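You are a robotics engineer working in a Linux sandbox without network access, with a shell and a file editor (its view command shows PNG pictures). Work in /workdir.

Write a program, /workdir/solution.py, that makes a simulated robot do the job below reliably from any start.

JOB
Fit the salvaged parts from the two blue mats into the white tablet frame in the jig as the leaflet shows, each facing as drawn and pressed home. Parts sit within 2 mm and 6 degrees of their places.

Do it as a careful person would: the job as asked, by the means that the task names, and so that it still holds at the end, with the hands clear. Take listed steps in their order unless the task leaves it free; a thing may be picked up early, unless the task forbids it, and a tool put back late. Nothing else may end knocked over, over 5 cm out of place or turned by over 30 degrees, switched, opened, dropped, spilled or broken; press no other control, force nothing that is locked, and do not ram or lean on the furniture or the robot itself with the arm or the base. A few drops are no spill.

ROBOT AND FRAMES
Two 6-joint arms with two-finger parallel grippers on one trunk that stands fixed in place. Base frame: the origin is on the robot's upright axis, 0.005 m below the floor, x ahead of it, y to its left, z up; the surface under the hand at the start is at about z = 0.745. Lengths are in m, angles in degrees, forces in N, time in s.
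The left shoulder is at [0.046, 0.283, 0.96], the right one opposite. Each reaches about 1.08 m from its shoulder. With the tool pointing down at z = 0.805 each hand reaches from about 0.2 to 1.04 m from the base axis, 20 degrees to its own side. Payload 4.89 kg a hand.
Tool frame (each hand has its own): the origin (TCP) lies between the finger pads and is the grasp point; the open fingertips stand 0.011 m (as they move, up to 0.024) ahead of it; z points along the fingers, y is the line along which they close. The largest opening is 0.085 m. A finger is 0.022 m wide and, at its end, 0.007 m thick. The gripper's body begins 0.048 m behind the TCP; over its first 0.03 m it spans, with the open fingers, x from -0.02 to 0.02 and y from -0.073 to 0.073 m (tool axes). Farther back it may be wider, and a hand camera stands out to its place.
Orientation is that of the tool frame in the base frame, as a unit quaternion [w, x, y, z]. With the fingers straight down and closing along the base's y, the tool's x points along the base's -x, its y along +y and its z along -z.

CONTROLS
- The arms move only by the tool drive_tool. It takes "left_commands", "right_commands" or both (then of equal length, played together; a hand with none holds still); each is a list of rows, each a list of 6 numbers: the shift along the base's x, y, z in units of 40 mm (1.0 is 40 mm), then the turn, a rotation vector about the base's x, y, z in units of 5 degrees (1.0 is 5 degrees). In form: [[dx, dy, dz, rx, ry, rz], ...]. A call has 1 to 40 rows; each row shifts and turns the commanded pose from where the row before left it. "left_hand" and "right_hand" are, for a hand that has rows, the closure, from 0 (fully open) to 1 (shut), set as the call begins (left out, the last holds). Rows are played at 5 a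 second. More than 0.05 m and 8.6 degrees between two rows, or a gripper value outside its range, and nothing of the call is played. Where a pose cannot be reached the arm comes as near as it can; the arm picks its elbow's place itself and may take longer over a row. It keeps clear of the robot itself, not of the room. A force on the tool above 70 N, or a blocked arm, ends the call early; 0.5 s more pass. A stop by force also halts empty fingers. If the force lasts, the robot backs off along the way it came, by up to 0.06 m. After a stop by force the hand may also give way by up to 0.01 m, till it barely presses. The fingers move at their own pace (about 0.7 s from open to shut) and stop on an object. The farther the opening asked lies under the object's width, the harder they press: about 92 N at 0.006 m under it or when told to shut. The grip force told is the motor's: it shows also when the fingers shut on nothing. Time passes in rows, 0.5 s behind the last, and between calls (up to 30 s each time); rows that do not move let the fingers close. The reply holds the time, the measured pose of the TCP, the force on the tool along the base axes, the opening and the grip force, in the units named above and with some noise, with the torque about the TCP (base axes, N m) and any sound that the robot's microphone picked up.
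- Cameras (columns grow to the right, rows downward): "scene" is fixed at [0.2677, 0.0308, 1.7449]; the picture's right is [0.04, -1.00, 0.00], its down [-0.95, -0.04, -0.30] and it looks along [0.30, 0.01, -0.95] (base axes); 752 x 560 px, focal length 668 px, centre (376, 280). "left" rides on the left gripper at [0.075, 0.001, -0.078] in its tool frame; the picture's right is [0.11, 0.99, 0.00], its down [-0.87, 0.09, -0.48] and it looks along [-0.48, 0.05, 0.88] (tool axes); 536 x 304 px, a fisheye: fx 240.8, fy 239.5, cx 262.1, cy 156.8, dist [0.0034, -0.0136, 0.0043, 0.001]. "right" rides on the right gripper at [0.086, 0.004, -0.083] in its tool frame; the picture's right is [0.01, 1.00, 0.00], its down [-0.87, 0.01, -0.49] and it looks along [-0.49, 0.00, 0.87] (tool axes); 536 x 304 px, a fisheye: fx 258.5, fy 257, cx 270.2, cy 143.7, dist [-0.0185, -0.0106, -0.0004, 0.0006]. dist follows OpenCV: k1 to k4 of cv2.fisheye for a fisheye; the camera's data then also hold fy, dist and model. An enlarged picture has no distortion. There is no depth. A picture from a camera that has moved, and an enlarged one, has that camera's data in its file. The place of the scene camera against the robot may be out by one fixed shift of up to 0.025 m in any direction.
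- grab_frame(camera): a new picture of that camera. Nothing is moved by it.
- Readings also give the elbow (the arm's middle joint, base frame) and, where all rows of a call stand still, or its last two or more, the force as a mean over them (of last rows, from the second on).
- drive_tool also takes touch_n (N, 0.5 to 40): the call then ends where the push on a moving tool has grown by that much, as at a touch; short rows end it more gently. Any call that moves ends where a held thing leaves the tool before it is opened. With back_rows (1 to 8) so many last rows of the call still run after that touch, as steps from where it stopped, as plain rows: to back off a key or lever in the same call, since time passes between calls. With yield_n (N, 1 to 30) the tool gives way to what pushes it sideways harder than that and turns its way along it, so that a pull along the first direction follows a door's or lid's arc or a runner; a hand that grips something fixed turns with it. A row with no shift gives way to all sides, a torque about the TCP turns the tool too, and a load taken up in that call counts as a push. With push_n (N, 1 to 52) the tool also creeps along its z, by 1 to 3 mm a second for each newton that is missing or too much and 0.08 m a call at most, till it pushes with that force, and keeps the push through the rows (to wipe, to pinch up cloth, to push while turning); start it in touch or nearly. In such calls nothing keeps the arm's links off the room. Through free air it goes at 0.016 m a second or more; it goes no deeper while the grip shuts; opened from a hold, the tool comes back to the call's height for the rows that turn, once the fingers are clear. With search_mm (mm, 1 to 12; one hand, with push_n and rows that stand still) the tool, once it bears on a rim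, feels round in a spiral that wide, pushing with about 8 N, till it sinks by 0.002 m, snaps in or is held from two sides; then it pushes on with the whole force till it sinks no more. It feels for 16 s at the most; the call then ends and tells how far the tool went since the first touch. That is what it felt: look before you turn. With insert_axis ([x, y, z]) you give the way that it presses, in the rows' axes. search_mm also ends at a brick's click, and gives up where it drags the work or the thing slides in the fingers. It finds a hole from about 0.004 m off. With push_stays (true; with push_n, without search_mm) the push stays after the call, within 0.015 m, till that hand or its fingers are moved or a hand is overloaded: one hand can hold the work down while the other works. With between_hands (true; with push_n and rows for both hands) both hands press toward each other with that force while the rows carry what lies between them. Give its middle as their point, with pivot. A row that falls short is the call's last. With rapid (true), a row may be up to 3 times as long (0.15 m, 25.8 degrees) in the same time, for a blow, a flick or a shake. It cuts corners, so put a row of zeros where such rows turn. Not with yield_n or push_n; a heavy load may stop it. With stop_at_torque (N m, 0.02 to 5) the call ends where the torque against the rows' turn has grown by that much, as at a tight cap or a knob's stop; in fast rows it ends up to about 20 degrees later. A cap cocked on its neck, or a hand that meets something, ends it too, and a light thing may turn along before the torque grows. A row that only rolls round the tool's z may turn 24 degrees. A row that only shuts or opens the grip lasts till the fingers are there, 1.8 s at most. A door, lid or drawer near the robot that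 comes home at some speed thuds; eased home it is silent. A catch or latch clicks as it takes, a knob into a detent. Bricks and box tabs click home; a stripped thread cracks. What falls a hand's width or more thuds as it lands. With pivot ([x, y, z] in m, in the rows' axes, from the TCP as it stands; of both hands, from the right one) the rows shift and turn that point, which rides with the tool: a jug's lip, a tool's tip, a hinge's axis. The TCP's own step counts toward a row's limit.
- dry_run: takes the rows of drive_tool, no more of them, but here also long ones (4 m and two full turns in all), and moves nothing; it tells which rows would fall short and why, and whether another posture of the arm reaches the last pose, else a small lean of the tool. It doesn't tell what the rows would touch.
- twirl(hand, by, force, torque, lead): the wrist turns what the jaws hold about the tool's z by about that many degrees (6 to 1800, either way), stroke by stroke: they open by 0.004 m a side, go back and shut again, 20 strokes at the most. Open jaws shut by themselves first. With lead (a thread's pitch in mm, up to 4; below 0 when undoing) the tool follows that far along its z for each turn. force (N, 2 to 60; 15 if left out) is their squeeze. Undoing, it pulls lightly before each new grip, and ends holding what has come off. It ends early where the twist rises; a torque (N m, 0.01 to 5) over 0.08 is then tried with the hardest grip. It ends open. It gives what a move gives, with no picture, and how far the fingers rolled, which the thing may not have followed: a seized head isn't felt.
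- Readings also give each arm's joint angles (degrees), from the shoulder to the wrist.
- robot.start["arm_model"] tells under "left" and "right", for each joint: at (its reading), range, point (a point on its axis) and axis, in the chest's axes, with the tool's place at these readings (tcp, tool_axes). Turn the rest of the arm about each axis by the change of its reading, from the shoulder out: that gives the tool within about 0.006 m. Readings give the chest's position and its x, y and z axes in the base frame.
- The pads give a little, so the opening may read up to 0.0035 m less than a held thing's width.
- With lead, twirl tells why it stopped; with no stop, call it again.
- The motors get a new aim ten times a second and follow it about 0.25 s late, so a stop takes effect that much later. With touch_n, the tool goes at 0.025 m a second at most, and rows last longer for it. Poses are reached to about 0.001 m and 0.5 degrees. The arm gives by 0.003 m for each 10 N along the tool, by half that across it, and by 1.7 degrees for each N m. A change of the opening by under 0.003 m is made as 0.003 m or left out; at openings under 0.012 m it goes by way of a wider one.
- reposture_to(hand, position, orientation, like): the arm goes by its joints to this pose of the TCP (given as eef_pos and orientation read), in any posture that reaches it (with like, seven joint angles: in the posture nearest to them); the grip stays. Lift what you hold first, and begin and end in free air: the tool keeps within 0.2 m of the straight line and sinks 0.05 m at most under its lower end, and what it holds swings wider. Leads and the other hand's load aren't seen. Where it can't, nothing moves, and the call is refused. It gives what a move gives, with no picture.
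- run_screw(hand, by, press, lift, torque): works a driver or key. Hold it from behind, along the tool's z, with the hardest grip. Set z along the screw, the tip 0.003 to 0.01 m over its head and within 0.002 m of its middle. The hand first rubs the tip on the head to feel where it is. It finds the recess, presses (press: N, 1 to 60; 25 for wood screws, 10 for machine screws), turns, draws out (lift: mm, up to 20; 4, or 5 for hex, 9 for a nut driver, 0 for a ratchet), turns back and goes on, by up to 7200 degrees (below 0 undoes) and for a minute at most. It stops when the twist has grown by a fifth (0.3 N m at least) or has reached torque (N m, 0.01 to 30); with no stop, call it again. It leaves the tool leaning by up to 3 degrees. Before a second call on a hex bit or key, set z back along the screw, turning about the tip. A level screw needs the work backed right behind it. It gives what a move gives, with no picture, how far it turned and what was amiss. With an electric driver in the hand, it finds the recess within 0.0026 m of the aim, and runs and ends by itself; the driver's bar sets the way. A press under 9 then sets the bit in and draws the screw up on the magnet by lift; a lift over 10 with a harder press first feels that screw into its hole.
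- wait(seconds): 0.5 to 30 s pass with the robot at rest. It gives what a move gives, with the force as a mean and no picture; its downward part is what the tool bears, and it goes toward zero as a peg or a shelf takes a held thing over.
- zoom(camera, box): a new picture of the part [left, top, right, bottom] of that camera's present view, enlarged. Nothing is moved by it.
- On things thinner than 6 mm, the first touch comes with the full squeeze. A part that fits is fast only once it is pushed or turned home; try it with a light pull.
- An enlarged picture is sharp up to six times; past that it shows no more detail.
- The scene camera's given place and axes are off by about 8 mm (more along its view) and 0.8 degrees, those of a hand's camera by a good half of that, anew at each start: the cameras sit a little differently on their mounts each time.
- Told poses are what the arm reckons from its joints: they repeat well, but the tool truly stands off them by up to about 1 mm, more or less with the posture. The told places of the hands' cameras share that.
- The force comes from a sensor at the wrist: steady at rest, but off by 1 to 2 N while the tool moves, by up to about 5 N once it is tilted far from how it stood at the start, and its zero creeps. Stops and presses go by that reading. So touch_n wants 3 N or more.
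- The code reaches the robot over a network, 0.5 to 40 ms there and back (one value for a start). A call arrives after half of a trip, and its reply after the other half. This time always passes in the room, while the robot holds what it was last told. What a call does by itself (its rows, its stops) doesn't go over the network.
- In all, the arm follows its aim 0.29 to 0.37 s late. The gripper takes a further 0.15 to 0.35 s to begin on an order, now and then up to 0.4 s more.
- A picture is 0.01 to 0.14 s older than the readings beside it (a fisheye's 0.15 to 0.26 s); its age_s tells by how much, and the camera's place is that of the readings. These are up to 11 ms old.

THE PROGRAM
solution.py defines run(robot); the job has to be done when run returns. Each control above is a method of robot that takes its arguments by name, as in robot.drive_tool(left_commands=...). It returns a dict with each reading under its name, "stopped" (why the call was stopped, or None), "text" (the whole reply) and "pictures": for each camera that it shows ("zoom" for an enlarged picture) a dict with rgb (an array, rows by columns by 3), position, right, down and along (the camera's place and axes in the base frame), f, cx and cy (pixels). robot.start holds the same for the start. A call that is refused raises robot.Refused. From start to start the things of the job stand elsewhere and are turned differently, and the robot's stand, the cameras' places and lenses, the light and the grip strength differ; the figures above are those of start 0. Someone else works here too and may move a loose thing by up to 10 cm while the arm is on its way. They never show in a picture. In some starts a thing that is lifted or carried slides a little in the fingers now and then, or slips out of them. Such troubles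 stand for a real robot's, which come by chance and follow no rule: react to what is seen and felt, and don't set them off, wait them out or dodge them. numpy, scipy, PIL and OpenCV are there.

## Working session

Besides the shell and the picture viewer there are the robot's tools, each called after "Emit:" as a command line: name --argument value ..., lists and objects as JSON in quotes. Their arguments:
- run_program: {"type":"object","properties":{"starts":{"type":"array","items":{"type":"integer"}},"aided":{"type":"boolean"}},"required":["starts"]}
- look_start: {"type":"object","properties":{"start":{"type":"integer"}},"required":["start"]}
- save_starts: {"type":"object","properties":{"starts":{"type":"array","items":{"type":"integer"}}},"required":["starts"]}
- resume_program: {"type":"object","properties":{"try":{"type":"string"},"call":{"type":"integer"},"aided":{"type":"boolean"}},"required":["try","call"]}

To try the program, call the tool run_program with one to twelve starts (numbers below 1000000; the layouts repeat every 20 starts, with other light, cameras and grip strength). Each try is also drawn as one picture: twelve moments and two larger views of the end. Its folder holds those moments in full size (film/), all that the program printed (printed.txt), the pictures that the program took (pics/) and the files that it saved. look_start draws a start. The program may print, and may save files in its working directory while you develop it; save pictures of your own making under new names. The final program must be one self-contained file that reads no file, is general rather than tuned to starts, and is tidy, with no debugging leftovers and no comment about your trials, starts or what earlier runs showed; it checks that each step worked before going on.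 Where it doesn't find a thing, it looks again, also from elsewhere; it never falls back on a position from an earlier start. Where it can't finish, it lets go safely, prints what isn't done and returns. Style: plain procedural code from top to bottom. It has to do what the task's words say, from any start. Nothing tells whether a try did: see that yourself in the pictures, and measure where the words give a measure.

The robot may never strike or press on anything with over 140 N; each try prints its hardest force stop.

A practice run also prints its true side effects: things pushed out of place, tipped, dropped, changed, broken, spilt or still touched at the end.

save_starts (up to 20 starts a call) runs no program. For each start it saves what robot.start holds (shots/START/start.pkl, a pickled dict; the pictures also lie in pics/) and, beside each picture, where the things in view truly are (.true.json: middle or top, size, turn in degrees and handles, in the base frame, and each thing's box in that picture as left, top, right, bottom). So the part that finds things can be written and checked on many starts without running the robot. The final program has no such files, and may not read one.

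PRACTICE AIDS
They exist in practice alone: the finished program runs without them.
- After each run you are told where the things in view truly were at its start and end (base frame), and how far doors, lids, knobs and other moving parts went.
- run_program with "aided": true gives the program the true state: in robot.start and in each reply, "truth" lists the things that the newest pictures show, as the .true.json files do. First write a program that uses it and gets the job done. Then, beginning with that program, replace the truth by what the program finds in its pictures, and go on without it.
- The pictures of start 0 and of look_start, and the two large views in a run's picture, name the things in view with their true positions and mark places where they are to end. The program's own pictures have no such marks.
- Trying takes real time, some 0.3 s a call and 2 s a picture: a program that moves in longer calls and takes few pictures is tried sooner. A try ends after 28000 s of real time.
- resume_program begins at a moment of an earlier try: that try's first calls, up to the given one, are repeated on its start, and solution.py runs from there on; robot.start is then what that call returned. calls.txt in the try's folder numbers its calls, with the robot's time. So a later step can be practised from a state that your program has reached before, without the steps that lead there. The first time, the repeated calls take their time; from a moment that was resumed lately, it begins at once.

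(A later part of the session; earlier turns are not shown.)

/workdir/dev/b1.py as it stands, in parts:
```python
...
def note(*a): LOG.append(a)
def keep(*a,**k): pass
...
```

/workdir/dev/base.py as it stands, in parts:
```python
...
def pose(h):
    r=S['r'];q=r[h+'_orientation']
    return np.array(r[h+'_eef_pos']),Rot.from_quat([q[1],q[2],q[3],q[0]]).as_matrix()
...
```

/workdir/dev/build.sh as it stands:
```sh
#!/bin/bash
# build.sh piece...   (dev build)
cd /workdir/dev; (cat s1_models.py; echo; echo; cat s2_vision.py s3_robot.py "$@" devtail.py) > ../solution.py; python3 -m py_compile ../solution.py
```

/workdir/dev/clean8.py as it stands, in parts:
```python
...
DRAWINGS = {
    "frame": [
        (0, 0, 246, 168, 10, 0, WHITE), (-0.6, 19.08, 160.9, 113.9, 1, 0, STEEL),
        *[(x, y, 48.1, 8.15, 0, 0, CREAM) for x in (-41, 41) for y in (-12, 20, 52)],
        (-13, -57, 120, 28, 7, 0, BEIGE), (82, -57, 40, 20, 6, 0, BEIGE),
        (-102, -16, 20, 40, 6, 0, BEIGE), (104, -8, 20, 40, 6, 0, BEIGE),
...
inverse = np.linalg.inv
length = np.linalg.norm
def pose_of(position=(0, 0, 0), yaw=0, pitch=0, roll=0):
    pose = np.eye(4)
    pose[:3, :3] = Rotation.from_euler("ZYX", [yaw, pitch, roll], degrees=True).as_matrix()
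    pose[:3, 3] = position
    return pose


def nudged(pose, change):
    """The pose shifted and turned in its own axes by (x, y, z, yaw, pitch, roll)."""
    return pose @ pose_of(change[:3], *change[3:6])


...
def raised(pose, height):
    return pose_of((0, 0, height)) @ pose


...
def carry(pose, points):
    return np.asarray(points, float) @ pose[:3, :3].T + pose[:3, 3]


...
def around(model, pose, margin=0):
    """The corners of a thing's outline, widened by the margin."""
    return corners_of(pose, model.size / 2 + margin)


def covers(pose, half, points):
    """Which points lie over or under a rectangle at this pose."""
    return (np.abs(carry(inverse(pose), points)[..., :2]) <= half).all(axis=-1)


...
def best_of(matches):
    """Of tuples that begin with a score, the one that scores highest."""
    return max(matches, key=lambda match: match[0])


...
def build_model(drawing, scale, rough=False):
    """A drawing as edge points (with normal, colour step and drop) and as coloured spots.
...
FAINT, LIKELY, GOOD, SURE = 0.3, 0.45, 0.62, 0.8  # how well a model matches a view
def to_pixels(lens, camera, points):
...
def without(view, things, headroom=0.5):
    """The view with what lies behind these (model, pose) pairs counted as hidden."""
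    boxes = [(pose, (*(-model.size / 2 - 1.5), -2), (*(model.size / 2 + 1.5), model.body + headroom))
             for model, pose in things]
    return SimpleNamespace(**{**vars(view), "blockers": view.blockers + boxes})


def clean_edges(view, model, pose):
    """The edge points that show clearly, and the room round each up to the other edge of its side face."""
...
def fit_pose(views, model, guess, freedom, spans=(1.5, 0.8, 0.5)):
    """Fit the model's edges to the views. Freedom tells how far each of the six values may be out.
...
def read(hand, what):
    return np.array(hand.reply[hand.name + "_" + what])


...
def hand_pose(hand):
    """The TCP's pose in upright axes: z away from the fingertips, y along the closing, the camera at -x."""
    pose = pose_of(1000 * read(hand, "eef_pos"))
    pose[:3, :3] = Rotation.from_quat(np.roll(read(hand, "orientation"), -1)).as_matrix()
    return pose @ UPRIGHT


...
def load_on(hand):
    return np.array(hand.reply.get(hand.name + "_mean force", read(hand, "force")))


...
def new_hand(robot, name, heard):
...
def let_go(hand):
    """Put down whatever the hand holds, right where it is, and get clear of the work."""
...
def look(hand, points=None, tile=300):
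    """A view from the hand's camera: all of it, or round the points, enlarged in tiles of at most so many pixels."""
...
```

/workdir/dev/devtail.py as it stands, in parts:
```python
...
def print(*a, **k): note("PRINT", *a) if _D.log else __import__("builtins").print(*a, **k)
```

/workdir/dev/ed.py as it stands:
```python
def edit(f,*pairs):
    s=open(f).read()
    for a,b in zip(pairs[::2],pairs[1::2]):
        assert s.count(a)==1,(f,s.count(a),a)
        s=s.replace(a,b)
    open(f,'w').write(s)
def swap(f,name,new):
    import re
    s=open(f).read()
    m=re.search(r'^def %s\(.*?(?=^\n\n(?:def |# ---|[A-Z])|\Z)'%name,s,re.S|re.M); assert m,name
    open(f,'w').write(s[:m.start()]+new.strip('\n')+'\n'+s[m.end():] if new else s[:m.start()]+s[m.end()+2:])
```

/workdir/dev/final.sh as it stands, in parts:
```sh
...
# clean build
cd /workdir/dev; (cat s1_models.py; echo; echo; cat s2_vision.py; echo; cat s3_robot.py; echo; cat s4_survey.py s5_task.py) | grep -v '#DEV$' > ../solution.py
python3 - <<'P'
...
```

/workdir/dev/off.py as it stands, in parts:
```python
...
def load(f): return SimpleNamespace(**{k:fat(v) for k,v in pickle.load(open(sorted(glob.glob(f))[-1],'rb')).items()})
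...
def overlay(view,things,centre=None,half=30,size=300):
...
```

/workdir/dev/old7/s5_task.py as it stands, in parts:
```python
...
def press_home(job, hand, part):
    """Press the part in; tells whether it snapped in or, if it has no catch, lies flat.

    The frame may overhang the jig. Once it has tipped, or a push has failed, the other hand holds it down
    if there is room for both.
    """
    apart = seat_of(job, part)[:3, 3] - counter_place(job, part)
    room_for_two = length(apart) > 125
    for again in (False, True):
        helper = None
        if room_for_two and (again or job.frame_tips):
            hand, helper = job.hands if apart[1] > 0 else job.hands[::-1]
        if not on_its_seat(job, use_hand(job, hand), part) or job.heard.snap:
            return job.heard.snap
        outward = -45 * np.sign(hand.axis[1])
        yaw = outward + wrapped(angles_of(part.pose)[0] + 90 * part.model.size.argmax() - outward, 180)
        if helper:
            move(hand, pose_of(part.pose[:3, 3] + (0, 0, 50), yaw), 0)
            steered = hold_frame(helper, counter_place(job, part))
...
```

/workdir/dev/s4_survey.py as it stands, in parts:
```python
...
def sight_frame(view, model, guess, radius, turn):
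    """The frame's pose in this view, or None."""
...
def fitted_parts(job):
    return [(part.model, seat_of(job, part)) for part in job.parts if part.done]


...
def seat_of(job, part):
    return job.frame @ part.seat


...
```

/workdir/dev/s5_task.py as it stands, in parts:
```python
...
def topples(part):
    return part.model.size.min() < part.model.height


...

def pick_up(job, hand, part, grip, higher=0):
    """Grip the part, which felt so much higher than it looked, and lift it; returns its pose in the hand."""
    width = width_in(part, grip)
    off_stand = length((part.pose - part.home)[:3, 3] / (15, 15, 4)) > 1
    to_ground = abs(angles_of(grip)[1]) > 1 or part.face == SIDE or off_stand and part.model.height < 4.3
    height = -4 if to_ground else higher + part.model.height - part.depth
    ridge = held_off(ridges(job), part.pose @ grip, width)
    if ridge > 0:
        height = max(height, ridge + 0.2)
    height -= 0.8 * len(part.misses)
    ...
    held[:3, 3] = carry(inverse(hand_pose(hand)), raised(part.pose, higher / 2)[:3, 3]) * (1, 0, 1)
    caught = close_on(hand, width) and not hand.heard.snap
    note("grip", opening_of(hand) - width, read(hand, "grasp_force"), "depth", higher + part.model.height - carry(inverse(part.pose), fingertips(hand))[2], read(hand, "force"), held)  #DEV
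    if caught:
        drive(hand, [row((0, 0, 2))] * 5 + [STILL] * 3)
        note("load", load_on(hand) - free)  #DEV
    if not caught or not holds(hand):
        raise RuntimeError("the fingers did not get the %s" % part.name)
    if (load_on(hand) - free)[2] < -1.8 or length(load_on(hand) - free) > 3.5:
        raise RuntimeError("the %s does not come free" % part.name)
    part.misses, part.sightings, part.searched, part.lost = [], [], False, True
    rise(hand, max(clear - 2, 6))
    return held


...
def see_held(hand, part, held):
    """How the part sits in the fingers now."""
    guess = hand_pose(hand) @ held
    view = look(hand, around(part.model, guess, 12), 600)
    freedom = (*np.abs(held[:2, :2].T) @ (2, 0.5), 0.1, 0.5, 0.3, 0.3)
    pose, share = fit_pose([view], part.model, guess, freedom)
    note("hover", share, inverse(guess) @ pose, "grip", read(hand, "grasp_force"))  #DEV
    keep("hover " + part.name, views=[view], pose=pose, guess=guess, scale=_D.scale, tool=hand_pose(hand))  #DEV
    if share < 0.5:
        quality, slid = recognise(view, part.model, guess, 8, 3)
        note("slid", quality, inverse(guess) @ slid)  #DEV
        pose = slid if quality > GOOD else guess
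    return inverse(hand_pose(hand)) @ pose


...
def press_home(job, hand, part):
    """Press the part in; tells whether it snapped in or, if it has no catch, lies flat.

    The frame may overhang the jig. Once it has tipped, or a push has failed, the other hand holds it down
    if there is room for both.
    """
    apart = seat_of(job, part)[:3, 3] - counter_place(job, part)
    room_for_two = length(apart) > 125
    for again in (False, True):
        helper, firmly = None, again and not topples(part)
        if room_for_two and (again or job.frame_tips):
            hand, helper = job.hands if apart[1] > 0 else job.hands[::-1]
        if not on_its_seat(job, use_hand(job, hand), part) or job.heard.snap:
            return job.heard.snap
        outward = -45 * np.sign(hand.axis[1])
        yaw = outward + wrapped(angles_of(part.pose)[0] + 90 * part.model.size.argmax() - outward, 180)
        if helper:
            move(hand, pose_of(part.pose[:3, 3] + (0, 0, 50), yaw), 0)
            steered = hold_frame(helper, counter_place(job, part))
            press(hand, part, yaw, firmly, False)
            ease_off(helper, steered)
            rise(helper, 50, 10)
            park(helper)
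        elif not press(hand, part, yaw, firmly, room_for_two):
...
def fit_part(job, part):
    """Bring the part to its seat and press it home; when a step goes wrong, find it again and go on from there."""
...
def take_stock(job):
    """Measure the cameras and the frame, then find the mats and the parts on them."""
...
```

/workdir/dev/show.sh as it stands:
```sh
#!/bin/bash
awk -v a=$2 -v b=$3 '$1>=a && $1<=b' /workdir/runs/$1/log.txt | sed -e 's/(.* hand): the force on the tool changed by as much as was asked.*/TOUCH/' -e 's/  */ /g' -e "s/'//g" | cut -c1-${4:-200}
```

```bash
cd /workdir/dev; cat > a2.py <<'E'
exec(open('/workdir/dev/ed.py').read())
edit('s5_task.py','''        helper, firmly = None, again and not topples(part)
''','''        helper = None
''','''        outward = -45 * np.sign(hand.axis[1])
''','''        firmly = (again or not covers(seat_of(job, part), 0.7, part.pose[:3, 3])) and not topples(part)
        outward = -45 * np.sign(hand.axis[1])
''','''def pick_up(job, hand, part, grip, higher=0):
''','''def lifts_frame(job, hand, part, held):
    """Look whether the part is wedged in its seat, so that the frame has come up with it."""
    if not covers(seat_of(job, part), 5, part.pose[:3, 3]):
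        return False
    covering = [*fitted_parts(job), (part.model, hand_pose(hand) @ held)]
    view = without(look(hand, around(job.model, job.frame, 10), 600), covering)
    frame = sight_frame(view, job.model, job.frame, 15, 4)
    note("ERR lifts?", None if frame is None else ((frame - job.frame) @ part.seat)[:3, 3])  #DEV
    keep("lifts", views=[view], frame=job.frame, scale=job.scale)  #DEV
    return frame is not None and ((frame - job.frame) @ part.seat)[2, 3] > 5


def pick_up(job, hand, part, grip, higher=0):
''','''    if (load_on(hand) - free)[2] < -1.8 or length(load_on(hand) - free) > 3.5:
''','''    if (load_on(hand) - free)[2] < -1.8 or length(load_on(hand) - free) > 3.5 or lifts_frame(job, hand, part, held):
''')
E
python3 a2.py
cat > x14.py <<'E'

LIMIT = 420
def spot_parts(job):
    for part in job.parts[:11]: part.done, part.lost = True, False
    for part in job.parts: part.home = raised(job.mats[0][0], 8)
def run(robot):
    heard = SimpleNamespace(snap=False)
    start = dict(robot.start); start["pictures"] = {n: robot.grab_frame(camera=n)["pictures"][n] for n in ("left", "right")}
    start.update({k: v for k, v in robot.wait(seconds=0.5).items() if k != "pictures"})
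    start.setdefault("arm_model", {"left": {"point": [AXIS]}, "right": {"point": [(AXIS[0], -AXIS[1])]}})
    robot.start = start
    job = SimpleNamespace(hands=[new_hand(robot, name, heard) for name in ("left", "right")], heard=heard, parts=[],
                          frame_tips=True, troubles=(RuntimeError, robot.Refused))
    for hand in job.hands: let_go(hand)
    take_stock(job)
    part = job.parts[11]; part.pose, part.lost = seat_of(job, part), False
    plain = take_step
    def step(job, part, first):
        return press_home(job, job.hands[0], part) if first else plain(job, part, first)
    globals()["take_step"] = step
    fit_part(job, part); note("ERR done")
E
python3 - <<'E' >> x14.py
import pickle,glob
s=pickle.load(open(sorted(glob.glob('/workdir/shots/14/start.pkl'))[0],'rb')); print('AXIS =',tuple(s['arm_model']['left']['point'][0][:2]))
E
tail -1 x14.py; ./build.sh s4_survey.py s5_task.py x14.py
```

```text
AXIS = (0.06, 0.42)
```

Emit:
resume_program --try "042_start334" --call 643

```text
start 334: the program ran to its end; ended at 1494 s after 227 calls; force stops 0; side effects: none; picture: runs/043_start334/film.png
truly, at the start (base frame, m): flat tablet battery middle [0.772, 0.464, 0.758], turned -120.0 degrees; flat tablet battery middle [0.758, 0.35, 0.758], turned 62.0 degrees; black tablet speaker middle [0.582, 0.504, 0.758], turned 101.0 degrees; black tablet speaker middle [0.571, 0.439, 0.758], turned 108.0 degrees; green main board middle [0.657, 0.423, 0.758], turned -83.0 degrees; teal charging board middle [0.819, -0.172, 0.757], turned 83.0 degrees; long shield can middle [0.743, -0.174, 0.756], turned 112.0 degrees; square shield can middle [0.742, -0.234, 0.756], turned 107.0 degrees; orange flex link middle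 [0.676, -0.187, 0.756], turned -84.0 degrees; white headphone jack middle [0.604, -0.186, 0.758], turned 93.0 degrees; gold aerial block middle [0.751, -0.294, 0.757], turned -86.0 degrees; camera module middle [0.676, -0.277, 0.758], turned -99.0 degrees; red buzzer motor middle [0.612, -0.264, 0.758], turned 82.0 degrees; narrow blue board middle [0.824, -0.271, 0.757], turned 90.0 degrees; grey side key middle [0.558, 0.371, 0.758], turned -99.0 degrees; blue parts mat middle [0.71, -0.232, 0.75], turned -86.0 degrees
truly, at the end (base frame, m): flat tablet battery middle [0.772, 0.464, 0.758], turned -120.0 degrees; flat tablet battery middle [0.758, 0.35, 0.758], turned 62.0 degrees; black tablet speaker middle [0.637, 0.14, 0.761], turned 124.0 degrees; black tablet speaker middle [0.571, 0.439, 0.758], turned 108.0 degrees; green main board middle [0.653, 0.038, 0.762], turned -57.0 degrees; teal charging board middle [0.708, -0.045, 0.763], turned -57.0 degrees; long shield can middle [0.631, 0.072, 0.764], turned 124.0 degrees; square shield can middle [0.653, 0.038, 0.764], turned 124.0 degrees; orange flex link middle [0.691, -0.021, 0.766], turned -56.0 degrees; white headphone jack middle [0.597, 0.115, 0.761], turned -56.0 degrees; gold aerial block middle [0.683, 0.159, 0.761], turned -56.0 degrees; camera module middle [0.711, 0.185, 0.762], turned -147.0 degrees; red buzzer motor middle [0.804, -0.009, 0.765], turned 33.0 degrees; narrow blue board middle [0.826, 0.015, 0.764], turned -57.0 degrees; grey side key middle [0.679, 0.192, 0.761], turned -57.0 degrees; bare tablet frame middle [0.711, 0.059, 0.761], turned -57.0 degrees
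```

```bash
cd /workdir/runs; python3 ../dev/sm.py -v 043_start334 | cut -c1-400
```

```text
043_start334
R[1.0 0.1 1] P30 T1.7 P52 flat2.2 R[0.7 0.0 1] P32 T1.8 P51 flat2.2 e0:94 e1:48 e2:90 
 133 speake l g26/3.3 lifts? None F0.19(-1.4,0.3,0.6) FA the frame is not to be seen F0.22(-0.8,3.3,0.9) FA c43 c43 c41 c40 e0:94 e1:44 e2:89 
    174 l0>seat(3,0,0,0 c12) g27/3.0 h0.8(0.2,-0.0) L1.5 R[0.2 0.0 0] P32 T1.6 P53 flat0.1 done real 417.032 cpu 32.748 
```

```bash
cd /workdir/dev; cat > a.py <<'E'
exec(open('/workdir/dev/off.py').read())
from PIL import Image
d=load('../runs/043_start334/k*lifts*'); v=d.views[0]; M=build_model(DRAWINGS['frame'],d.scale); seat=pose_of(np.array((-102,-16,0))*d.scale)
for h in (0,4,8,12):
  for fr,sp in (((3,3,1,1,.4,.4),(4,2,1.2,.8)),((5,5,6,2,3,3),(6,5,3,2,1.2))):
    f,s=fit_pose([v],M,raised(d.frame,h),fr,sp); note(h,s,inverse(d.frame)@f,((f-d.frame)@seat)[:3,3])
im=np.clip(v.image,0,255).astype(np.uint8)
for q in to_pixels(v.lens,v.camera,carry(d.frame,M.points[clean_edges(v,M,d.frame)[0]])): cv2.circle(im,tuple(int(x) for x in q),1,(255,0,0))
Image.fromarray(im).save('/tmp/v.png')
E
python3 a.py; ./show.sh 043_start334 134 160 150
```

```text
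0 0 0 0.448 <0.35 1.07 1.81 | 0.75 0.26 -0.17> [-0.01 -0.67  2.36]
0 0 0 0.444 <-2.29 0.45 3.04 | 0.11 1.11 -6.00> [-1.16  2.01  6.86]
0 0 4 0.488 <-2.21 -0.23 5.83 | -0.55 0.29 0.05> [-0.83  2.41  6.33]
0 0 4 0.568 <-4.68 -0.23 6.51 | -0.47 1.85 2.22> [-2.4   4.31  9.28]
0 0 8 0.766 <1.24 0.50 6.68 | 0.25 0.45 -0.00> [ 0.58 -1.07  7.54]
0 0 8 0.818 <0.01 0.18 4.95 | -0.08 2.05 -0.04> [0.08 0.15 8.82]
0 0 12 0.724 <0.23 0.15 8.93 | -0.01 -0.10 -0.60> [ 0.05 -0.08  8.91]
0 0 12 0.823 <0.04 0.19 4.94 | -0.07 2.05 -0.05> [0.09 0.12 8.82]
134 1354 . l 3 {left_hand: 0.42} [624.2 144.3 798.7] [-0.2 0.4 1.1] w 49.2 g 0 
135 1355 . l 1 {left_hand: 0.42} [624.2 144.3 798.8] [-0.4 0.4 0.8] w 49.2 g 0 
136 1359 . l 16 {touch_n: 4} [625.1 143.8 782.7] [0. 0. 1.5] w 49.2 g 0 
137 1360 . l 1 {left_hand: 0.54} [625. 143.8 783. ] [-0.1 0.1 1.4] w 42.0 g 26 
137 1360 grip -0.193 26.5 depth 3.328 [-0.1 0.1 1.4] <-0.57 -0.00 -23.64 | 0.00 0.00 0.00>
138 1362 . l 8 [625.1 143.7 791.8] [-0.2 0.5 -0.4] w 42.0 g 26 
138 1362 load [ 0.14 -0.36 -1.64]
139 1362 ERR lifts? None
140 1364 . l 1 [624.1 143.9 808.6] [ 0.6 0. -0.5] w 42.0 g 25 
141 1365 . l 3 [625.3 143.1 805.5] [-0.6 0.9 0. ] w 42.0 g 26 
142 1365 frame 0.194 <-1.38 0.29 0.62 | -0.42 0.11 0.19>
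143 1367 . l 6 [668.9 115. 918.6] [-0.7 0.7 -0.3] w 42.0 g 25 
149 1367 frame again None
150 1371 . l 6 [625. 143.1 805.6] [ 0.4 -0.1 1.4] w 42.0 g 26 
150 1371 PRINT Trying again: the frame is not to be seen.
150 1371 ERR the frame is not to be seen
151 1376 . l 40 {touch_n: 4} [625.6 142.8 785.2] [0.5 0.5 0.8] w 42.0 g 26 stopped in row 24 TOUCH
152 1377 . l 1 {left_hand: 0.46} [625.6 142.9 785.2] [0.2 0.3 1.1] w 46.4 g 0 
153 1379 . l 5 [624.7 143.4 813.7] [0.3 0.7 0.3] w 46.0 g 0 
154 1380 . l 1 {left_hand: 0.55} [624.7 143.4 813.7] [-0.3 0.5 0.2] w 38.4 g 0 
155 1381 . l 1 [624.5 143.4 837.2] [0.3 0.5 0.6] w 38.4 g 0 
156 1383 . l 10 {left_hand: 0.0} [693.7 64.7 869.7] [-0.2 0.1 0.9] w 85.2 g 0 
157 1383 frame 0.216 <-0.82 3.32 0.92 | 0.94 0.41 -0.10>
158 1385 . l 4 [640. 65.5 918.9] [0.5 0.2 0.9] w 85.2 g 0 
```

View /tmp/v.png

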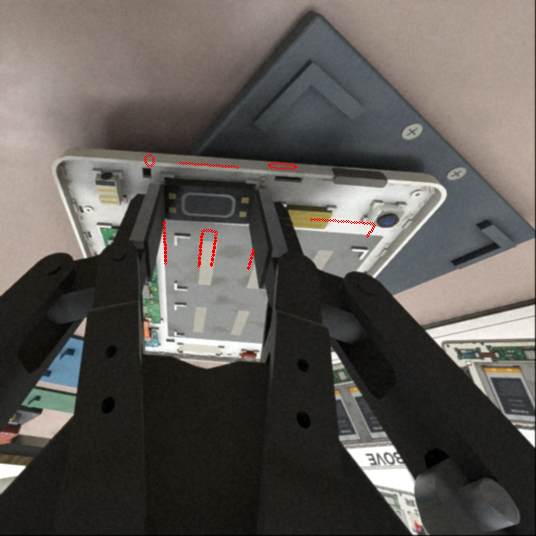

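```bash
cd /workdir/dev; cat > a2.py <<'E'
exec(open('/workdir/dev/ed.py').read())
swap('s5_task.py','lifts_frame','''
def lifts_frame(job, hand, part, held):
    """Look whether the part is wedged in its seat, so that the frame has come up with it."""
    if not covers(seat_of(job, part), 5, part.pose[:3, 3]):
        return False
    covering = [*fitted_parts(job), (part.model, hand_pose(hand) @ held)]
    view = without(look(hand, around(job.model, job.frame, 10), 600), covering)
    share, frame = best_of(fit_pose([view], job.model, guess, (5, 5, 6, 2, 3, 3), (6, 5, 3, 2, 1.2))[::-1]
                           for guess in (job.frame, raised(job.frame, 9)))
    note("ERR lifts?", share, ((frame - job.frame) @ part.seat)[:3, 3])  #DEV
    return share > GOOD and ((frame - job.frame) @ part.seat)[2, 3] > 6
''')
E
python3 a2.py;  ./build.sh s4_survey.py s5_task.py x14.py
```

```text
(no output)
```

Emit:
resume_program --try "042_start334" --call 643

```text
start 334: the program ran to its end; ended at 1473 s after 206 calls; force stops 0; side effects: none; picture: runs/044_start334/film.png
truly, at the start (base frame, m): flat tablet battery middle [0.772, 0.464, 0.758], turned -120.0 degrees; flat tablet battery middle [0.758, 0.35, 0.758], turned 62.0 degrees; black tablet speaker middle [0.582, 0.504, 0.758], turned 101.0 degrees; black tablet speaker middle [0.571, 0.439, 0.758], turned 108.0 degrees; green main board middle [0.657, 0.423, 0.758], turned -83.0 degrees; teal charging board middle [0.819, -0.172, 0.757], turned 83.0 degrees; long shield can middle [0.743, -0.174, 0.756], turned 112.0 degrees; square shield can middle [0.742, -0.234, 0.756], turned 107.0 degrees; orange flex link middle [0.676, -0.187, 0.756], turned -84.0 degrees; white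 headphone jack middle [0.604, -0.186, 0.758], turned 93.0 degrees; gold aerial block middle [0.751, -0.294, 0.757], turned -86.0 degrees; camera module middle [0.676, -0.277, 0.758], turned -99.0 degrees; red buzzer motor middle [0.612, -0.264, 0.758], turned 82.0 degrees; narrow blue board middle [0.824, -0.271, 0.757], turned 90.0 degrees; grey side key middle [0.558, 0.371, 0.758], turned -99.0 degrees; blue parts mat middle [0.71, -0.232, 0.75], turned -86.0 degrees
truly, at the end (base frame, m): flat tablet battery middle [0.772, 0.464, 0.758], turned -120.0 degrees; flat tablet battery middle [0.758, 0.35, 0.758], turned 62.0 degrees; black tablet speaker middle [0.625, 0.144, 0.761], turned 124.0 degrees; black tablet speaker middle [0.571, 0.439, 0.758], turned 108.0 degrees; green main board middle [0.642, 0.042, 0.761], turned -56.0 degrees; teal charging board middle [0.698, -0.041, 0.762], turned -56.0 degrees; long shield can middle [0.62, 0.075, 0.763], turned 125.0 degrees; square shield can middle [0.642, 0.042, 0.763], turned 124.0 degrees; orange flex link middle [0.681, -0.016, 0.765], turned -55.0 degrees; white headphone jack middle [0.585, 0.118, 0.76], turned -56.0 degrees; gold aerial block middle [0.671, 0.164, 0.761], turned -55.0 degrees; camera module middle [0.698, 0.19, 0.763], turned -146.0 degrees; red buzzer motor middle [0.794, -0.003, 0.765], turned 34.0 degrees; narrow blue board middle [0.816, 0.021, 0.765], turned -56.0 degrees; grey side key middle [0.667, 0.196, 0.762], turned -57.0 degrees; bare tablet frame middle [0.7, 0.064, 0.761], turned -56.0 degrees
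```

```bash
cd /workdir/runs; python3 ../dev/sm.py -v 044_start334 | cut -c1-400
```

```text
044_start334
R[1.0 0.2 1] P32 T2.0 P52 flat2.3 R[0.8 0.0 1] P32 T1.5 P52 flat2.2 e0:74 e1:54 e2:74 
 133 speake l g28/4.1 lifts? 0.792 [ 0.49 -0.11 9.02] STUCK e0:93 e1:54 e2:90 
    152 l0>seat(0,0,0,0 c17) g27/3.9 lifts? 0.960 [-0.01 -0.07 -0.01] h0.8(-0.1,0.2) L1.4 R[-0.1 -0.0 0] P33 T1.5 P53 flat0.0 done real 351.341 cpu 25.609 
```

Emit:
resume_program --try "042_start334" --call 570

```text
start 334: the program ran to its end; ended at 1563 s after 322 calls; force stops 0; side effects: none; picture: runs/045_start334/film.png
truly, at the start (base frame, m): flat tablet battery middle [0.772, 0.464, 0.758], turned -120.0 degrees; flat tablet battery middle [0.758, 0.35, 0.758], turned 62.0 degrees; black tablet speaker middle [0.582, 0.504, 0.758], turned 101.0 degrees; black tablet speaker middle [0.571, 0.439, 0.758], turned 108.0 degrees; green main board middle [0.657, 0.423, 0.758], turned -83.0 degrees; teal charging board middle [0.819, -0.172, 0.757], turned 83.0 degrees; long shield can middle [0.743, -0.174, 0.756], turned 112.0 degrees; square shield can middle [0.742, -0.234, 0.756], turned 107.0 degrees; orange flex link middle [0.676, -0.187, 0.756], turned -84.0 degrees; white headphone jack middle [0.604, -0.186, 0.758], turned 93.0 degrees; gold aerial block middle [0.751, -0.294, 0.757], turned -86.0 degrees; camera module middle [0.676, -0.277, 0.758], turned -99.0 degrees; red buzzer motor middle [0.612, -0.264, 0.758], turned 82.0 degrees; narrow blue board middle [0.824, -0.271, 0.757], turned 90.0 degrees; grey side key middle [0.558, 0.371, 0.758], turned -99.0 degrees; blue parts mat middle [0.71, -0.232, 0.75], turned -86.0 degrees
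truly, at the end (base frame, m): flat tablet battery middle [0.772, 0.464, 0.758], turned -120.0 degrees; flat tablet battery middle [0.758, 0.35, 0.758], turned 62.0 degrees; black tablet speaker middle [0.627, 0.143, 0.761], turned 124.0 degrees; black tablet speaker middle [0.571, 0.439, 0.758], turned 108.0 degrees; green main board middle [0.643, 0.041, 0.761], turned -56.0 degrees; teal charging board middle [0.699, -0.042, 0.762], turned -56.0 degrees; long shield can middle [0.621, 0.075, 0.763], turned 124.0 degrees; square shield can middle [0.643, 0.041, 0.763], turned 124.0 degrees; orange flex link middle [0.683, -0.017, 0.765], turned -55.0 degrees; white headphone jack middle [0.587, 0.118, 0.76], turned -56.0 degrees; gold aerial block middle [0.672, 0.163, 0.761], turned -55.0 degrees; camera module middle [0.7, 0.189, 0.763], turned -146.0 degrees; red buzzer motor middle [0.795, -0.005, 0.765], turned 34.0 degrees; narrow blue board middle [0.817, 0.02, 0.765], turned -56.0 degrees; grey side key middle [0.669, 0.195, 0.762], turned -57.0 degrees; bare tablet frame middle [0.701, 0.063, 0.761], turned -56.0 degrees
```

```bash
cd /workdir/runs; python3 ../dev/sm.py -v 045_start334 | cut -c1-400
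```

```text
045_start334
R[1.1 0.1 1] P32 T1.2 P52 flat2.3 R[0.9 0.2 2] P33 T1.2 P52 flat2.5 e0:91 e1:49 e2:85 
 133 speake l g27/3.7 lifts? 0.786 [0.29 0.41 9.04] STUCK e0:91 e1:46 e2:90 
    152 l0>seat(0,0,0,0 c18) g27/3.6 lifts? 0.799 [0.3 0.52 8.31] STUCK e0:91 e1:55 e2:88 
    171 l0>seat(-15,0,0,25 c25) g27/1.3 lifts? 0.649 [-2.27 -1.52 7.63] STUCK e0:94 e1:52 e2:90 
    190 SLIDE e0:93 e1:51 e2:89 
    203 l0>seat(0,0,0,0 c8) g26/4.8 lifts? 0.938 [-0.32 0.22 -0.03] h0.6(-0.7,-0.2) L1.8 R[1.6 0.0 1] e0:94 e1:46 e2:92 
    231 l0>seat(0,0,0,0 c8) g27/4.2 lifts? 0.798 [-0.11 0.31 10.19] STUCK e0:93 e1:47 e2:92 
    250 l0>seat(0,0,0,0 c18) g27/4.3 STUCK e0:91 e1:58 e2:87 
    268 l0>seat(-8,0,0,0 c25) g27/3.9 lifts? 0.982 [0.23 0.86 0.24] h0.9(-0.2,0.2) L3.3 R[0.1 0.0 0] P32 T1.4 P54 flat0.1 done real 601.216 cpu 77.817 
```

```bash
cd /workdir/dev; ./show.sh 045_start334 203 224 150 | grep -v "\. l [0-9]* {left_hand"; ./show.sh 045_start334 272 289 150 | grep -v " \. l"; cat > a.py <<'E'
exec(open('/workdir/dev/off.py').read())
from PIL import Image
ims=[]
for f in sorted(glob.glob('../runs/045_start334/k*hover*')):
    d=load(f); v=d.views[0]; m=build_model(DRAWINGS['speaker'],d.scale); v.image=v.image*2
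    ims.append(overlay(v,[(m,d.pose),(m,d.guess)],half=26,size=800)[220:640])
Image.fromarray(np.hstack(ims)).save('/tmp/v.png')
E
python3 a.py
```

```text
203 1354 examine 0 0.934 0.200 0 <626.79 142.28 759.92 | 126.73 0.00 0.00>
203 1354 examine 1 0.506 -0.050 1 <617.53 152.77 765.98 | -146.11 -5.69 3.96>
203 1354 examine 2 0.890 0 2 <626.76 142.24 759.86 | -143.22 0.00 0.00>
203 1354 ===== speaker left face 0 seat 7.791 <0.00 0.00 0.00 | 0.00 0.00 0.00>
206 1369 . l 17 {touch_n: 4} [627.4 141.9 782.1] [0.1 0.2 1.3] w 49.2 g 0 
207 1370 grip 0.218 26.5 depth 4.836 [-0.2 0. 0.8] <-0.71 -0.00 -22.18 | 0.00 0.00 0.00>
208 1372 . l 8 [627. 142. 792.4] [-0.3 0. 0.2] w 42.4 g 26 
208 1372 load [ 0.05 -0.23 -1.04]
209 1372 ERR lifts? 0.938 [-0.32 0.22 -0.03]
210 1373 . l 1 [627. 141.9 806.9] [0.2 0.6 0.6] w 42.4 g 27 
211 1374 . l 3 [625.6 141.7 804.9] [0.6 0.9 0.5] w 42.4 g 26 
212 1374 frame 0.983 <-0.63 -0.11 -0.22 | 0.06 0.09 0.00>
213 1376 . l 4 [625.6 143.1 790.2] [-0.1 0.9 1.3] w 42.4 g 27 
214 1376 frame 0.966 <0.35 -0.11 0.15 | -0.01 -0.01 0.06>
215 1376 hover 0.594 <-0.74 -0.24 -0.03 | -0.01 -0.58 0.09> grip 26.7
216 1377 . l 3 [626.6 140.9 789.1] [0.2 0.5 1.1] w 42.4 g 26 
217 1380 . l 9 {touch_n: 4} [626.7 140.8 782.6] [0.1 1. 1.1] w 42.4 g 26 stopped in row 9 TOUCH
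217 1380 landed <0.89 0.18 1.82 | -0.07 -0.08 0.11> tips 2.115 [0.1 1. 1.1] False
219 1382 . l 5 [626.2 141.1 811. ] [-0.1 0.5 0.4] w 46.4 g 0 
222 1386 frame 0.995 <0.51 0.24 -0.29 | -0.02 0.04 0.09>
223 1386 see 0.925 <1.43 -0.15 1.44 | 0.58 -1.09 -0.55>
223 1386 released <1.58 0.04 -0.02 | 0.58 -1.09 -0.55>
272 1486 grip -0.182 27.0 depth 3.905 [-0.6 0.1 3.7] <8.51 -0.00 -22.87 | 0.00 0.00 0.00>
273 1488 load [ 0.17 -0.05 -0.85]
274 1488 ERR lifts? 0.982 [0.23 0.86 0.24]
277 1490 frame 0.979 <-0.19 0.20 -0.04 | -0.10 0.06 0.01>
279 1492 frame 1.000 <0.03 0.16 0.06 | 0.03 0.01 -0.02>
280 1492 hover 0.896 <-0.18 0.25 0.05 | 0.13 0.14 -0.13> grip 26.8
282 1495 landed <-0.97 0.69 3.34 | -0.14 0.45 0.32> tips 4.095 [0.4 0.3 1.6] False
287 1502 frame 1.000 <0.24 -0.01 -0.36 | -0.03 0.02 0.07>
288 1502 see 0.947 <0.10 0.03 0.05 | 0.23 1.53 0.78>
288 1502 released <0.10 0.04 -0.00 | 0.23 1.53 0.78>
```

View /tmp/v.png

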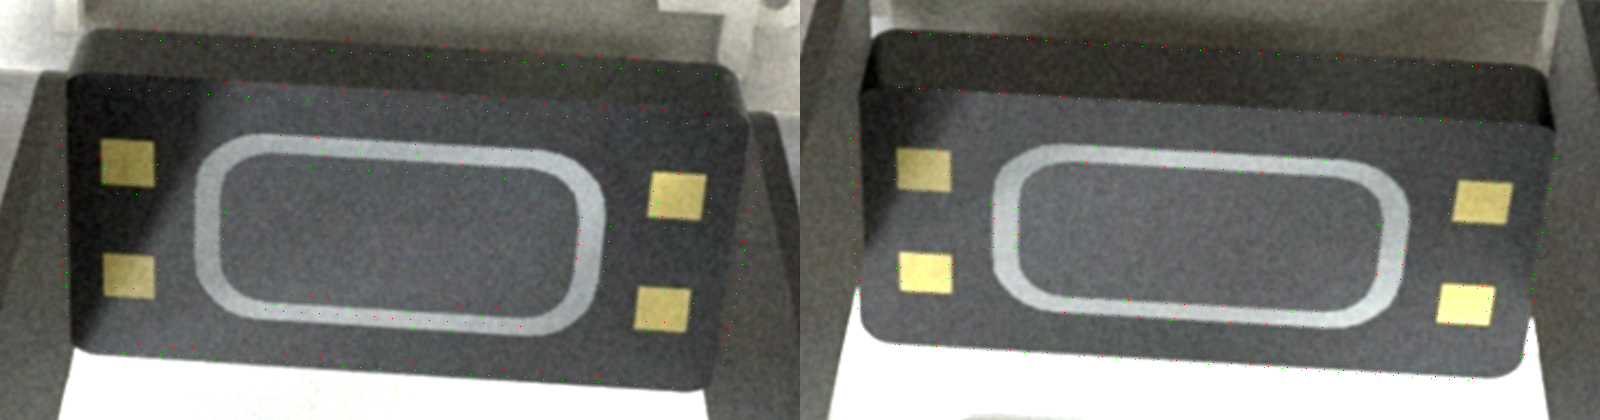

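```bash
cd /workdir/dev; cat > a.py <<'E'
import glob,re,collections,numpy as np
np.set_printoptions(precision=2,suppress=True,linewidth=200)
rows=[];H=collections.defaultdict(list)
for f in sorted(glob.glob('/workdir/runs/0[34]*/log.txt')):
    pos=[];name=None;yaw=0
    for l in open(f):
        w=l.split()
        if len(w)<4 or not w[0].isdigit(): continue
        P=lambda:[float(x) for x in re.findall(r'<([^>]*)>',l)[0].replace('|','').split()]
        k=w[2]
        if k=='calibrate': yaw=np.radians(P()[3])
        if k=='=====': name=w[3]
        elif k=='.': pos.append([float(x) for x in re.findall(r'\[([^\]]*)\]',l.split('}')[-1])[0].split()])
        elif k=='hover': H[name].append([float(w[3]),*P()[:2]])
        elif k=='landed':
            R=np.array([[np.cos(yaw),-np.sin(yaw)],[np.sin(yaw),np.cos(yaw)]]); e=R@P()[:2]; d=np.subtract(pos[-1],pos[-2])[:2]
            rows.append([*e,*(e-d),*d])
A=np.array(rows); print(len(A),'mean',A.mean(0),'sd',A.std(0)); print(np.corrcoef(A.T))
for c in (0,2,4): print(np.percentile(np.abs(A[:,c:c+2]).max(1),[50,75,90,95,99]))
for n,h in H.items(): h=np.array(h); print(n,len(h),np.percentile(h[:,0],[2,10,50]),h[:,1:].mean(0),h[:,1:].std(0))
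E
python3 a.py
```

```text
526 mean [0.09 0.02 0.02 0.   0.07 0.01] sd [0.43 0.42 0.45 0.45 0.3  0.27]
[[ 1.    0.04  0.77  0.02  0.28  0.04]
 [ 0.04  1.    0.06  0.81 -0.03  0.23]
 [ 0.77  0.06  1.    0.03 -0.39  0.04]
 [ 0.02  0.81  0.03  1.   -0.03 -0.37]
 [ 0.28 -0.03 -0.39 -0.03  1.   -0.  ]
 [ 0.04  0.23  0.04 -0.37 -0.    1.  ]]
[0.43 0.64 0.86 0.99 1.28]
[0.46 0.67 0.9  0.99 1.17]
[0.3  0.4  0.6  0.7  0.88]
charging 34 [0.72 0.76 0.82] [-0.01 -0.03] [0.37 0.42]
main 35 [0.76 0.87 0.98] [ 0.44 -0.07] [0.51 0.33]
square 34 [0.57 0.64 0.84] [-0.09 -0.02] [0.47 0.36]
long 34 [0.63 0.65 0.73] [-0.27 -0.18] [0.35 0.4 ]
flex 34 [0.5  0.57 0.65] [0.08 0.04] [0.25 0.34]
headphone 44 [0.48 0.65 0.74] [-0.   -0.01] [0.47 0.33]
camera 55 [0.61 0.68 0.87] [ 0.3  -0.21] [0.39 0.27]
aerial 31 [0.38 0.71 0.81] [-0.02 -0.12] [0.36 0.21]
buzzer 32 [0.47 0.51 0.65] [-0.02 -0.04] [0.41 0.31]
narrow 32 [0.43 0.52 0.81] [ 0.09 -0.09] [0.31 0.35]
speaker 66 [0.7  0.76 0.82] [-0.07 -0.05] [0.3  0.29]
battery 63 [0.65 0.81 0.97] [ 0.04 -0.13] [0.3  0.48]
```

```bash
cd /workdir/dev; cat > a2.py <<'E'
exec(open('/workdir/dev/ed.py').read())
edit('s5_task.py','''        helper = None
''','''        helper, firmly = None, again and not topples(part)
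''','''        firmly = (again or not covers(seat_of(job, part), 0.7, part.pose[:3, 3])) and not topples(part)
''','')
E
python3 a2.py; cat > a.py <<'E'
exec(open('/workdir/dev/off.py').read())
import re
from multiprocessing import Pool
def one(f):
    cv2.setNumThreads(1); d=load(f); name=f.split('hover_')[1][:-4].replace('_',' '); m=build_model(DRAWINGS[name],d.scale)
    held=inverse(d.tool)@d.guess; freedom=(*np.abs(held[:2,:2].T)@(2,0.5),0.1,0.5,0.3,0.3)
    R=[fit_pose(d.views,m,nudged(d.tool,(k,0,0))@held,freedom)[::-1] for k in (0,-1.3,1.3)]
    b=best_of(R); ch=(inverse(R[0][1])@b[1])[:2,3]
    if length(ch)<0.3: return None
    n=int(os.path.basename(f)[1:5]); L=[l for l in open(os.path.dirname(f)+'/log.txt') if l[0].isdigit() and n<=int(l.split()[0])<n+16 and l.split()[2] in('landed','released','slid')]
    return '%s %.2f -> %.2f %s '%(f[8:-4],R[0][0],b[0],ch)+' '.join(l.split()[2][0]+' '+' '.join(re.findall(r'<([^>]*)>',l)[0].split()[:2]) for l in L)
F=sorted(glob.glob('../runs/0[34]*/k*hover*')); print(len(F))
for x in Pool(2).imap(one,F):
    if x: print(x)
E
OMP_NUM_THREADS=1 python3 a.py
```

```text
494
031_start221/k0419_hover_buzzer_motor 0.66 -> 0.66 [0.41 0.03] l -0.01 -0.10 r 0.00 -0.01
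031_start231/k0125_hover_main_board 0.77 -> 0.87 [-0.83 -0.  ] l 0.21 0.91 r 0.14 0.18
031_start232/k0155_hover_square_shield_can 0.59 -> 0.82 [-0.73 -0.01] l 0.15 0.49 r -0.17 -0.03
031_start232/k0230_hover_flex_link 0.65 -> 0.70 [ 0.   -0.84] l -0.29 -0.05 r -0.08 0.33
031_start232/k0422_hover_buzzer_motor 0.50 -> 0.64 [1.74 0.41] l 0.03 0.08 r 0.26 -0.23
031_start235/k0168_hover_square_shield_can 0.53 -> 0.77 [-0.73 -0.01] l 0.22 -0.15 r 0.43 -0.73
031_start237/k0129_hover_main_board 0.74 -> 0.79 [-0.96 -0.05] l 1.14 -0.11 r -0.12 -0.06
031_start239/k0389_hover_flex_link 0.61 -> 0.63 [0.01 1.36] l 0.18 0.38 r -0.13 0.37
031_start239/k0558_hover_headphone_jack 0.35 -> 0.67 [-1.5   0.36] s -1.20 0.60 l -0.21 -0.29 r -0.14 0.03
031_start239/k0754_hover_narrow_board 0.56 -> 0.85 [0.   1.02] l 0.24 -0.05 r 0.09 0.08
032_start242/k0948_hover_camera_module 0.57 -> 0.66 [ 0.66 -0.01] l 0.38 -0.48 r 0.06 -0.64
032_start247/k0257_hover_flex_link 0.56 -> 0.64 [0.   0.48] l -0.00 0.54 r -0.09 0.05
032_start247/k0294_hover_headphone_jack 0.54 -> 0.69 [1.55 0.01] l -1.10 1.41 r -0.35 -0.06
032_start249/k0245_hover_flex_link 0.66 -> 0.72 [0.03 1.63] l 0.36 0.14 r 0.27 0.19
032_start249/k0449_hover_buzzer_motor 0.48 -> 0.55 [0.3 0.3] s -3.10 -0.02 l -0.22 -0.36 r 3.27 -0.39
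032_start252/k0269_hover_flex_link 0.59 -> 0.63 [0.02 1.15] l 0.26 0.26 r 0.23 0.11
032_start254/k0240_hover_flex_link 0.73 -> 0.73 [-0.04  1.24] l 0.04 0.75 r -0.44 -0.45
032_start262/k0469_hover_narrow_board 0.51 -> 0.83 [-0.03  1.07] l -0.66 1.07 r -0.03 -0.14
032_start267/k0333_hover_flex_link 0.52 -> 0.63 [ 0.   -1.36] l 0.03 -0.55 r 0.31 -0.02
032_start267/k0548_hover_buzzer_motor 0.53 -> 0.55 [0.33 0.21] l 0.50 0.60 r 0.04 -0.06
032_start274/k0263_hover_flex_link 0.60 -> 0.75 [-0.01  0.32] l 0.23 0.11 r -0.35 -0.08
032_start274/k0510_hover_narrow_board 0.51 -> 0.79 [-0.02 -1.04] l -0.10 -0.02 r -0.10 -0.24
032_start279/k0166_hover_square_shield_can 0.67 -> 1.00 [-0.77  0.01] l -0.30 -0.13 r -0.41 -0.15
032_start279/k0231_hover_long_shield_can 0.68 -> 0.71 [-1.86  0.91] l 0.43 -0.65 r -0.16 -0.19
032_start279/k0269_hover_flex_link 0.47 -> 0.53 [0.4  0.83] s 0.29 -0.40 l -0.79 -0.22 r -0.19 -0.10
032_start279/k0527_hover_narrow_board 0.58 -> 0.86 [-0.03  1.21] l 0.18 0.19 r 0.36 0.02
034_start239/k0569_hover_narrow_board 0.45 -> 0.75 [0.   1.08] s -0.06 3.11 l -0.35 -0.24 r -0.34 -2.66
034_start239/k0797_hover_battery 0.74 -> 0.81 [-0.05  0.89] l -0.10 -0.55 r 0.06 0.04
034_start239/k0850_hover_battery 0.80 -> 0.97 [-0.06  0.98] l 0.50 -0.28 r -0.20 -0.23
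034_start252/k0165_hover_square_shield_can 0.64 -> 0.85 [-0.75  0.01] l 0.21 0.31 r 0.01 -0.01
034_start252/k0523_hover_buzzer_motor 0.55 -> 0.58 [0.79 0.4 ] l -0.15 -0.17 r 0.24 -0.15
034_start287/k0500_hover_aerial_block 0.38 -> 0.85 [-1.47  0.52] s -1.02 0.63 l -0.53 0.36 r 0.03 -0.30
034_start294/k0456_hover_buzzer_motor 0.69 -> 0.70 [0.81 0.53] l 0.94 0.08 r -0.34 -0.37
034_start299/k0158_hover_square_shield_can 0.64 -> 1.00 [-0.81 -1.02] l 0.65 -0.29 r -0.14 -0.32
034_start299/k0257_hover_flex_link 0.55 -> 0.62 [-0.    0.39] l -0.05 -0.32 r -0.38 -0.26
034_start299/k0501_hover_buzzer_motor 0.59 -> 0.75 [ 0.83 -0.4 ] l 0.08 0.55 r 0.04 -0.04
036_start304/k0235_hover_flex_link 0.61 -> 0.62 [ 0.02 -0.9 ] l -1.02 -0.02 r -0.01 0.10
036_start304/k0969_hover_buzzer_motor 0.63 -> 0.69 [ 0.07 -0.34] l -0.83 0.55 r -0.11 -0.20
036_start304/k1397_hover_narrow_board 0.39 -> 0.75 [ 0.01 -1.16] s 0.15 1.54 l -0.55 0.46 r -0.01 -0.23
041_start305/k0498_hover_flex_link 0.67 -> 0.72 [ 0.04 -1.77] l 0.30 -0.04 r -0.36 0.03
041_start305/k0743_hover_aerial_block 0.39 -> 0.73 [-1.43  0.05] s -0.66 0.04 l -0.38 0.69 r -0.16 -0.09
```

```bash
cd /workdir/dev; grep -n "firmly" s5_task.py | cut -c1-110; cat > a2.py <<'E'
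exec(open('/workdir/dev/ed.py').read())
edit('s5_task.py','''    freedom = (*np.abs(held[:2, :2].T) @ (2, 0.5), 0.1, 0.5, 0.3, 0.3)
    pose, share = fit_pose([view], part.model, guess, freedom)
''','''    freedom, matches = (*np.abs(held[:2, :2].T) @ (2, 0.5), 0.1, 0.5, 0.3, 0.3), []
    for shift in (0, -1.3, 1.3):
        pose, share = fit_pose([view], part.model, nudged(hand_pose(hand), (shift, 0, 0)) @ held, freedom)
        matches.append((share - abs(shift) / 10, pose))
    share, pose = best_of(matches)
''')
E
python3 a2.py; ./final.sh | grep -v shadows; diff clean8.py ../solution.py; cp ../solution.py clean9.py; mkdir -p old9; cp s[1-5]_*.py old9/
```

```text
418:def press(hand, part, yaw, firmly, may_tip):
419:    """Press on the part with the shut fingertips; if firmly, rub it in first and push harder.
425:    if firmly and not hand.heard.snap:
429:    if firmly and part.snaps and steady and not hand.heard.snap:
445:        helper, firmly = None, again and not topples(part)
455:            press(hand, part, yaw, firmly, False)
459:        elif not press(hand, part, yaw, firmly, room_for_two):
unused top {'run'}
fit_part undefined {'trouble'}
run undefined {'trouble'}
unused attrs set()
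long [] lines 1472 blank3 0
1133a1134,1144
> def lifts_frame(job, hand, part, held):
>     """Look whether the part is wedged in its seat, so that the frame has come up with it."""
>     if not covers(seat_of(job, part), 5, part.pose[:3, 3]):
>         return False
>     covering = [*fitted_parts(job), (part.model, hand_pose(hand) @ held)]
>     view = without(look(hand, around(job.model, job.frame, 10), 600), covering)
>     share, frame = best_of(fit_pose([view], job.model, guess, (5, 5, 6, 2, 3, 3), (6, 5, 3, 2, 1.2))[::-1]
>                            for guess in (job.frame, raised(job.frame, 9)))
>     return share > GOOD and ((frame - job.frame) @ part.seat)[2, 3] > 6
> 
> 
1162c1173
<     if (load_on(hand) - free)[2] < -1.8 or length(load_on(hand) - free) > 3.5:
---
>     if (load_on(hand) - free)[2] < -1.8 or length(load_on(hand) - free) > 3.5 or lifts_frame(job, hand, part, held):
1227,1228c1238,1242
<     freedom = (*np.abs(held[:2, :2].T) @ (2, 0.5), 0.1, 0.5, 0.3, 0.3)
<     pose, share = fit_pose([view], part.model, guess, freedom)
---
>     freedom, matches = (*np.abs(held[:2, :2].T) @ (2, 0.5), 0.1, 0.5, 0.3, 0.3), []
>     for shift in (0, -1.3, 1.3):
>         pose, share = fit_pose([view], part.model, nudged(hand_pose(hand), (shift, 0, 0)) @ held, freedom)
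>         matches.append((share - abs(shift) / 10, pose))
>     share, pose = best_of(matches)
```

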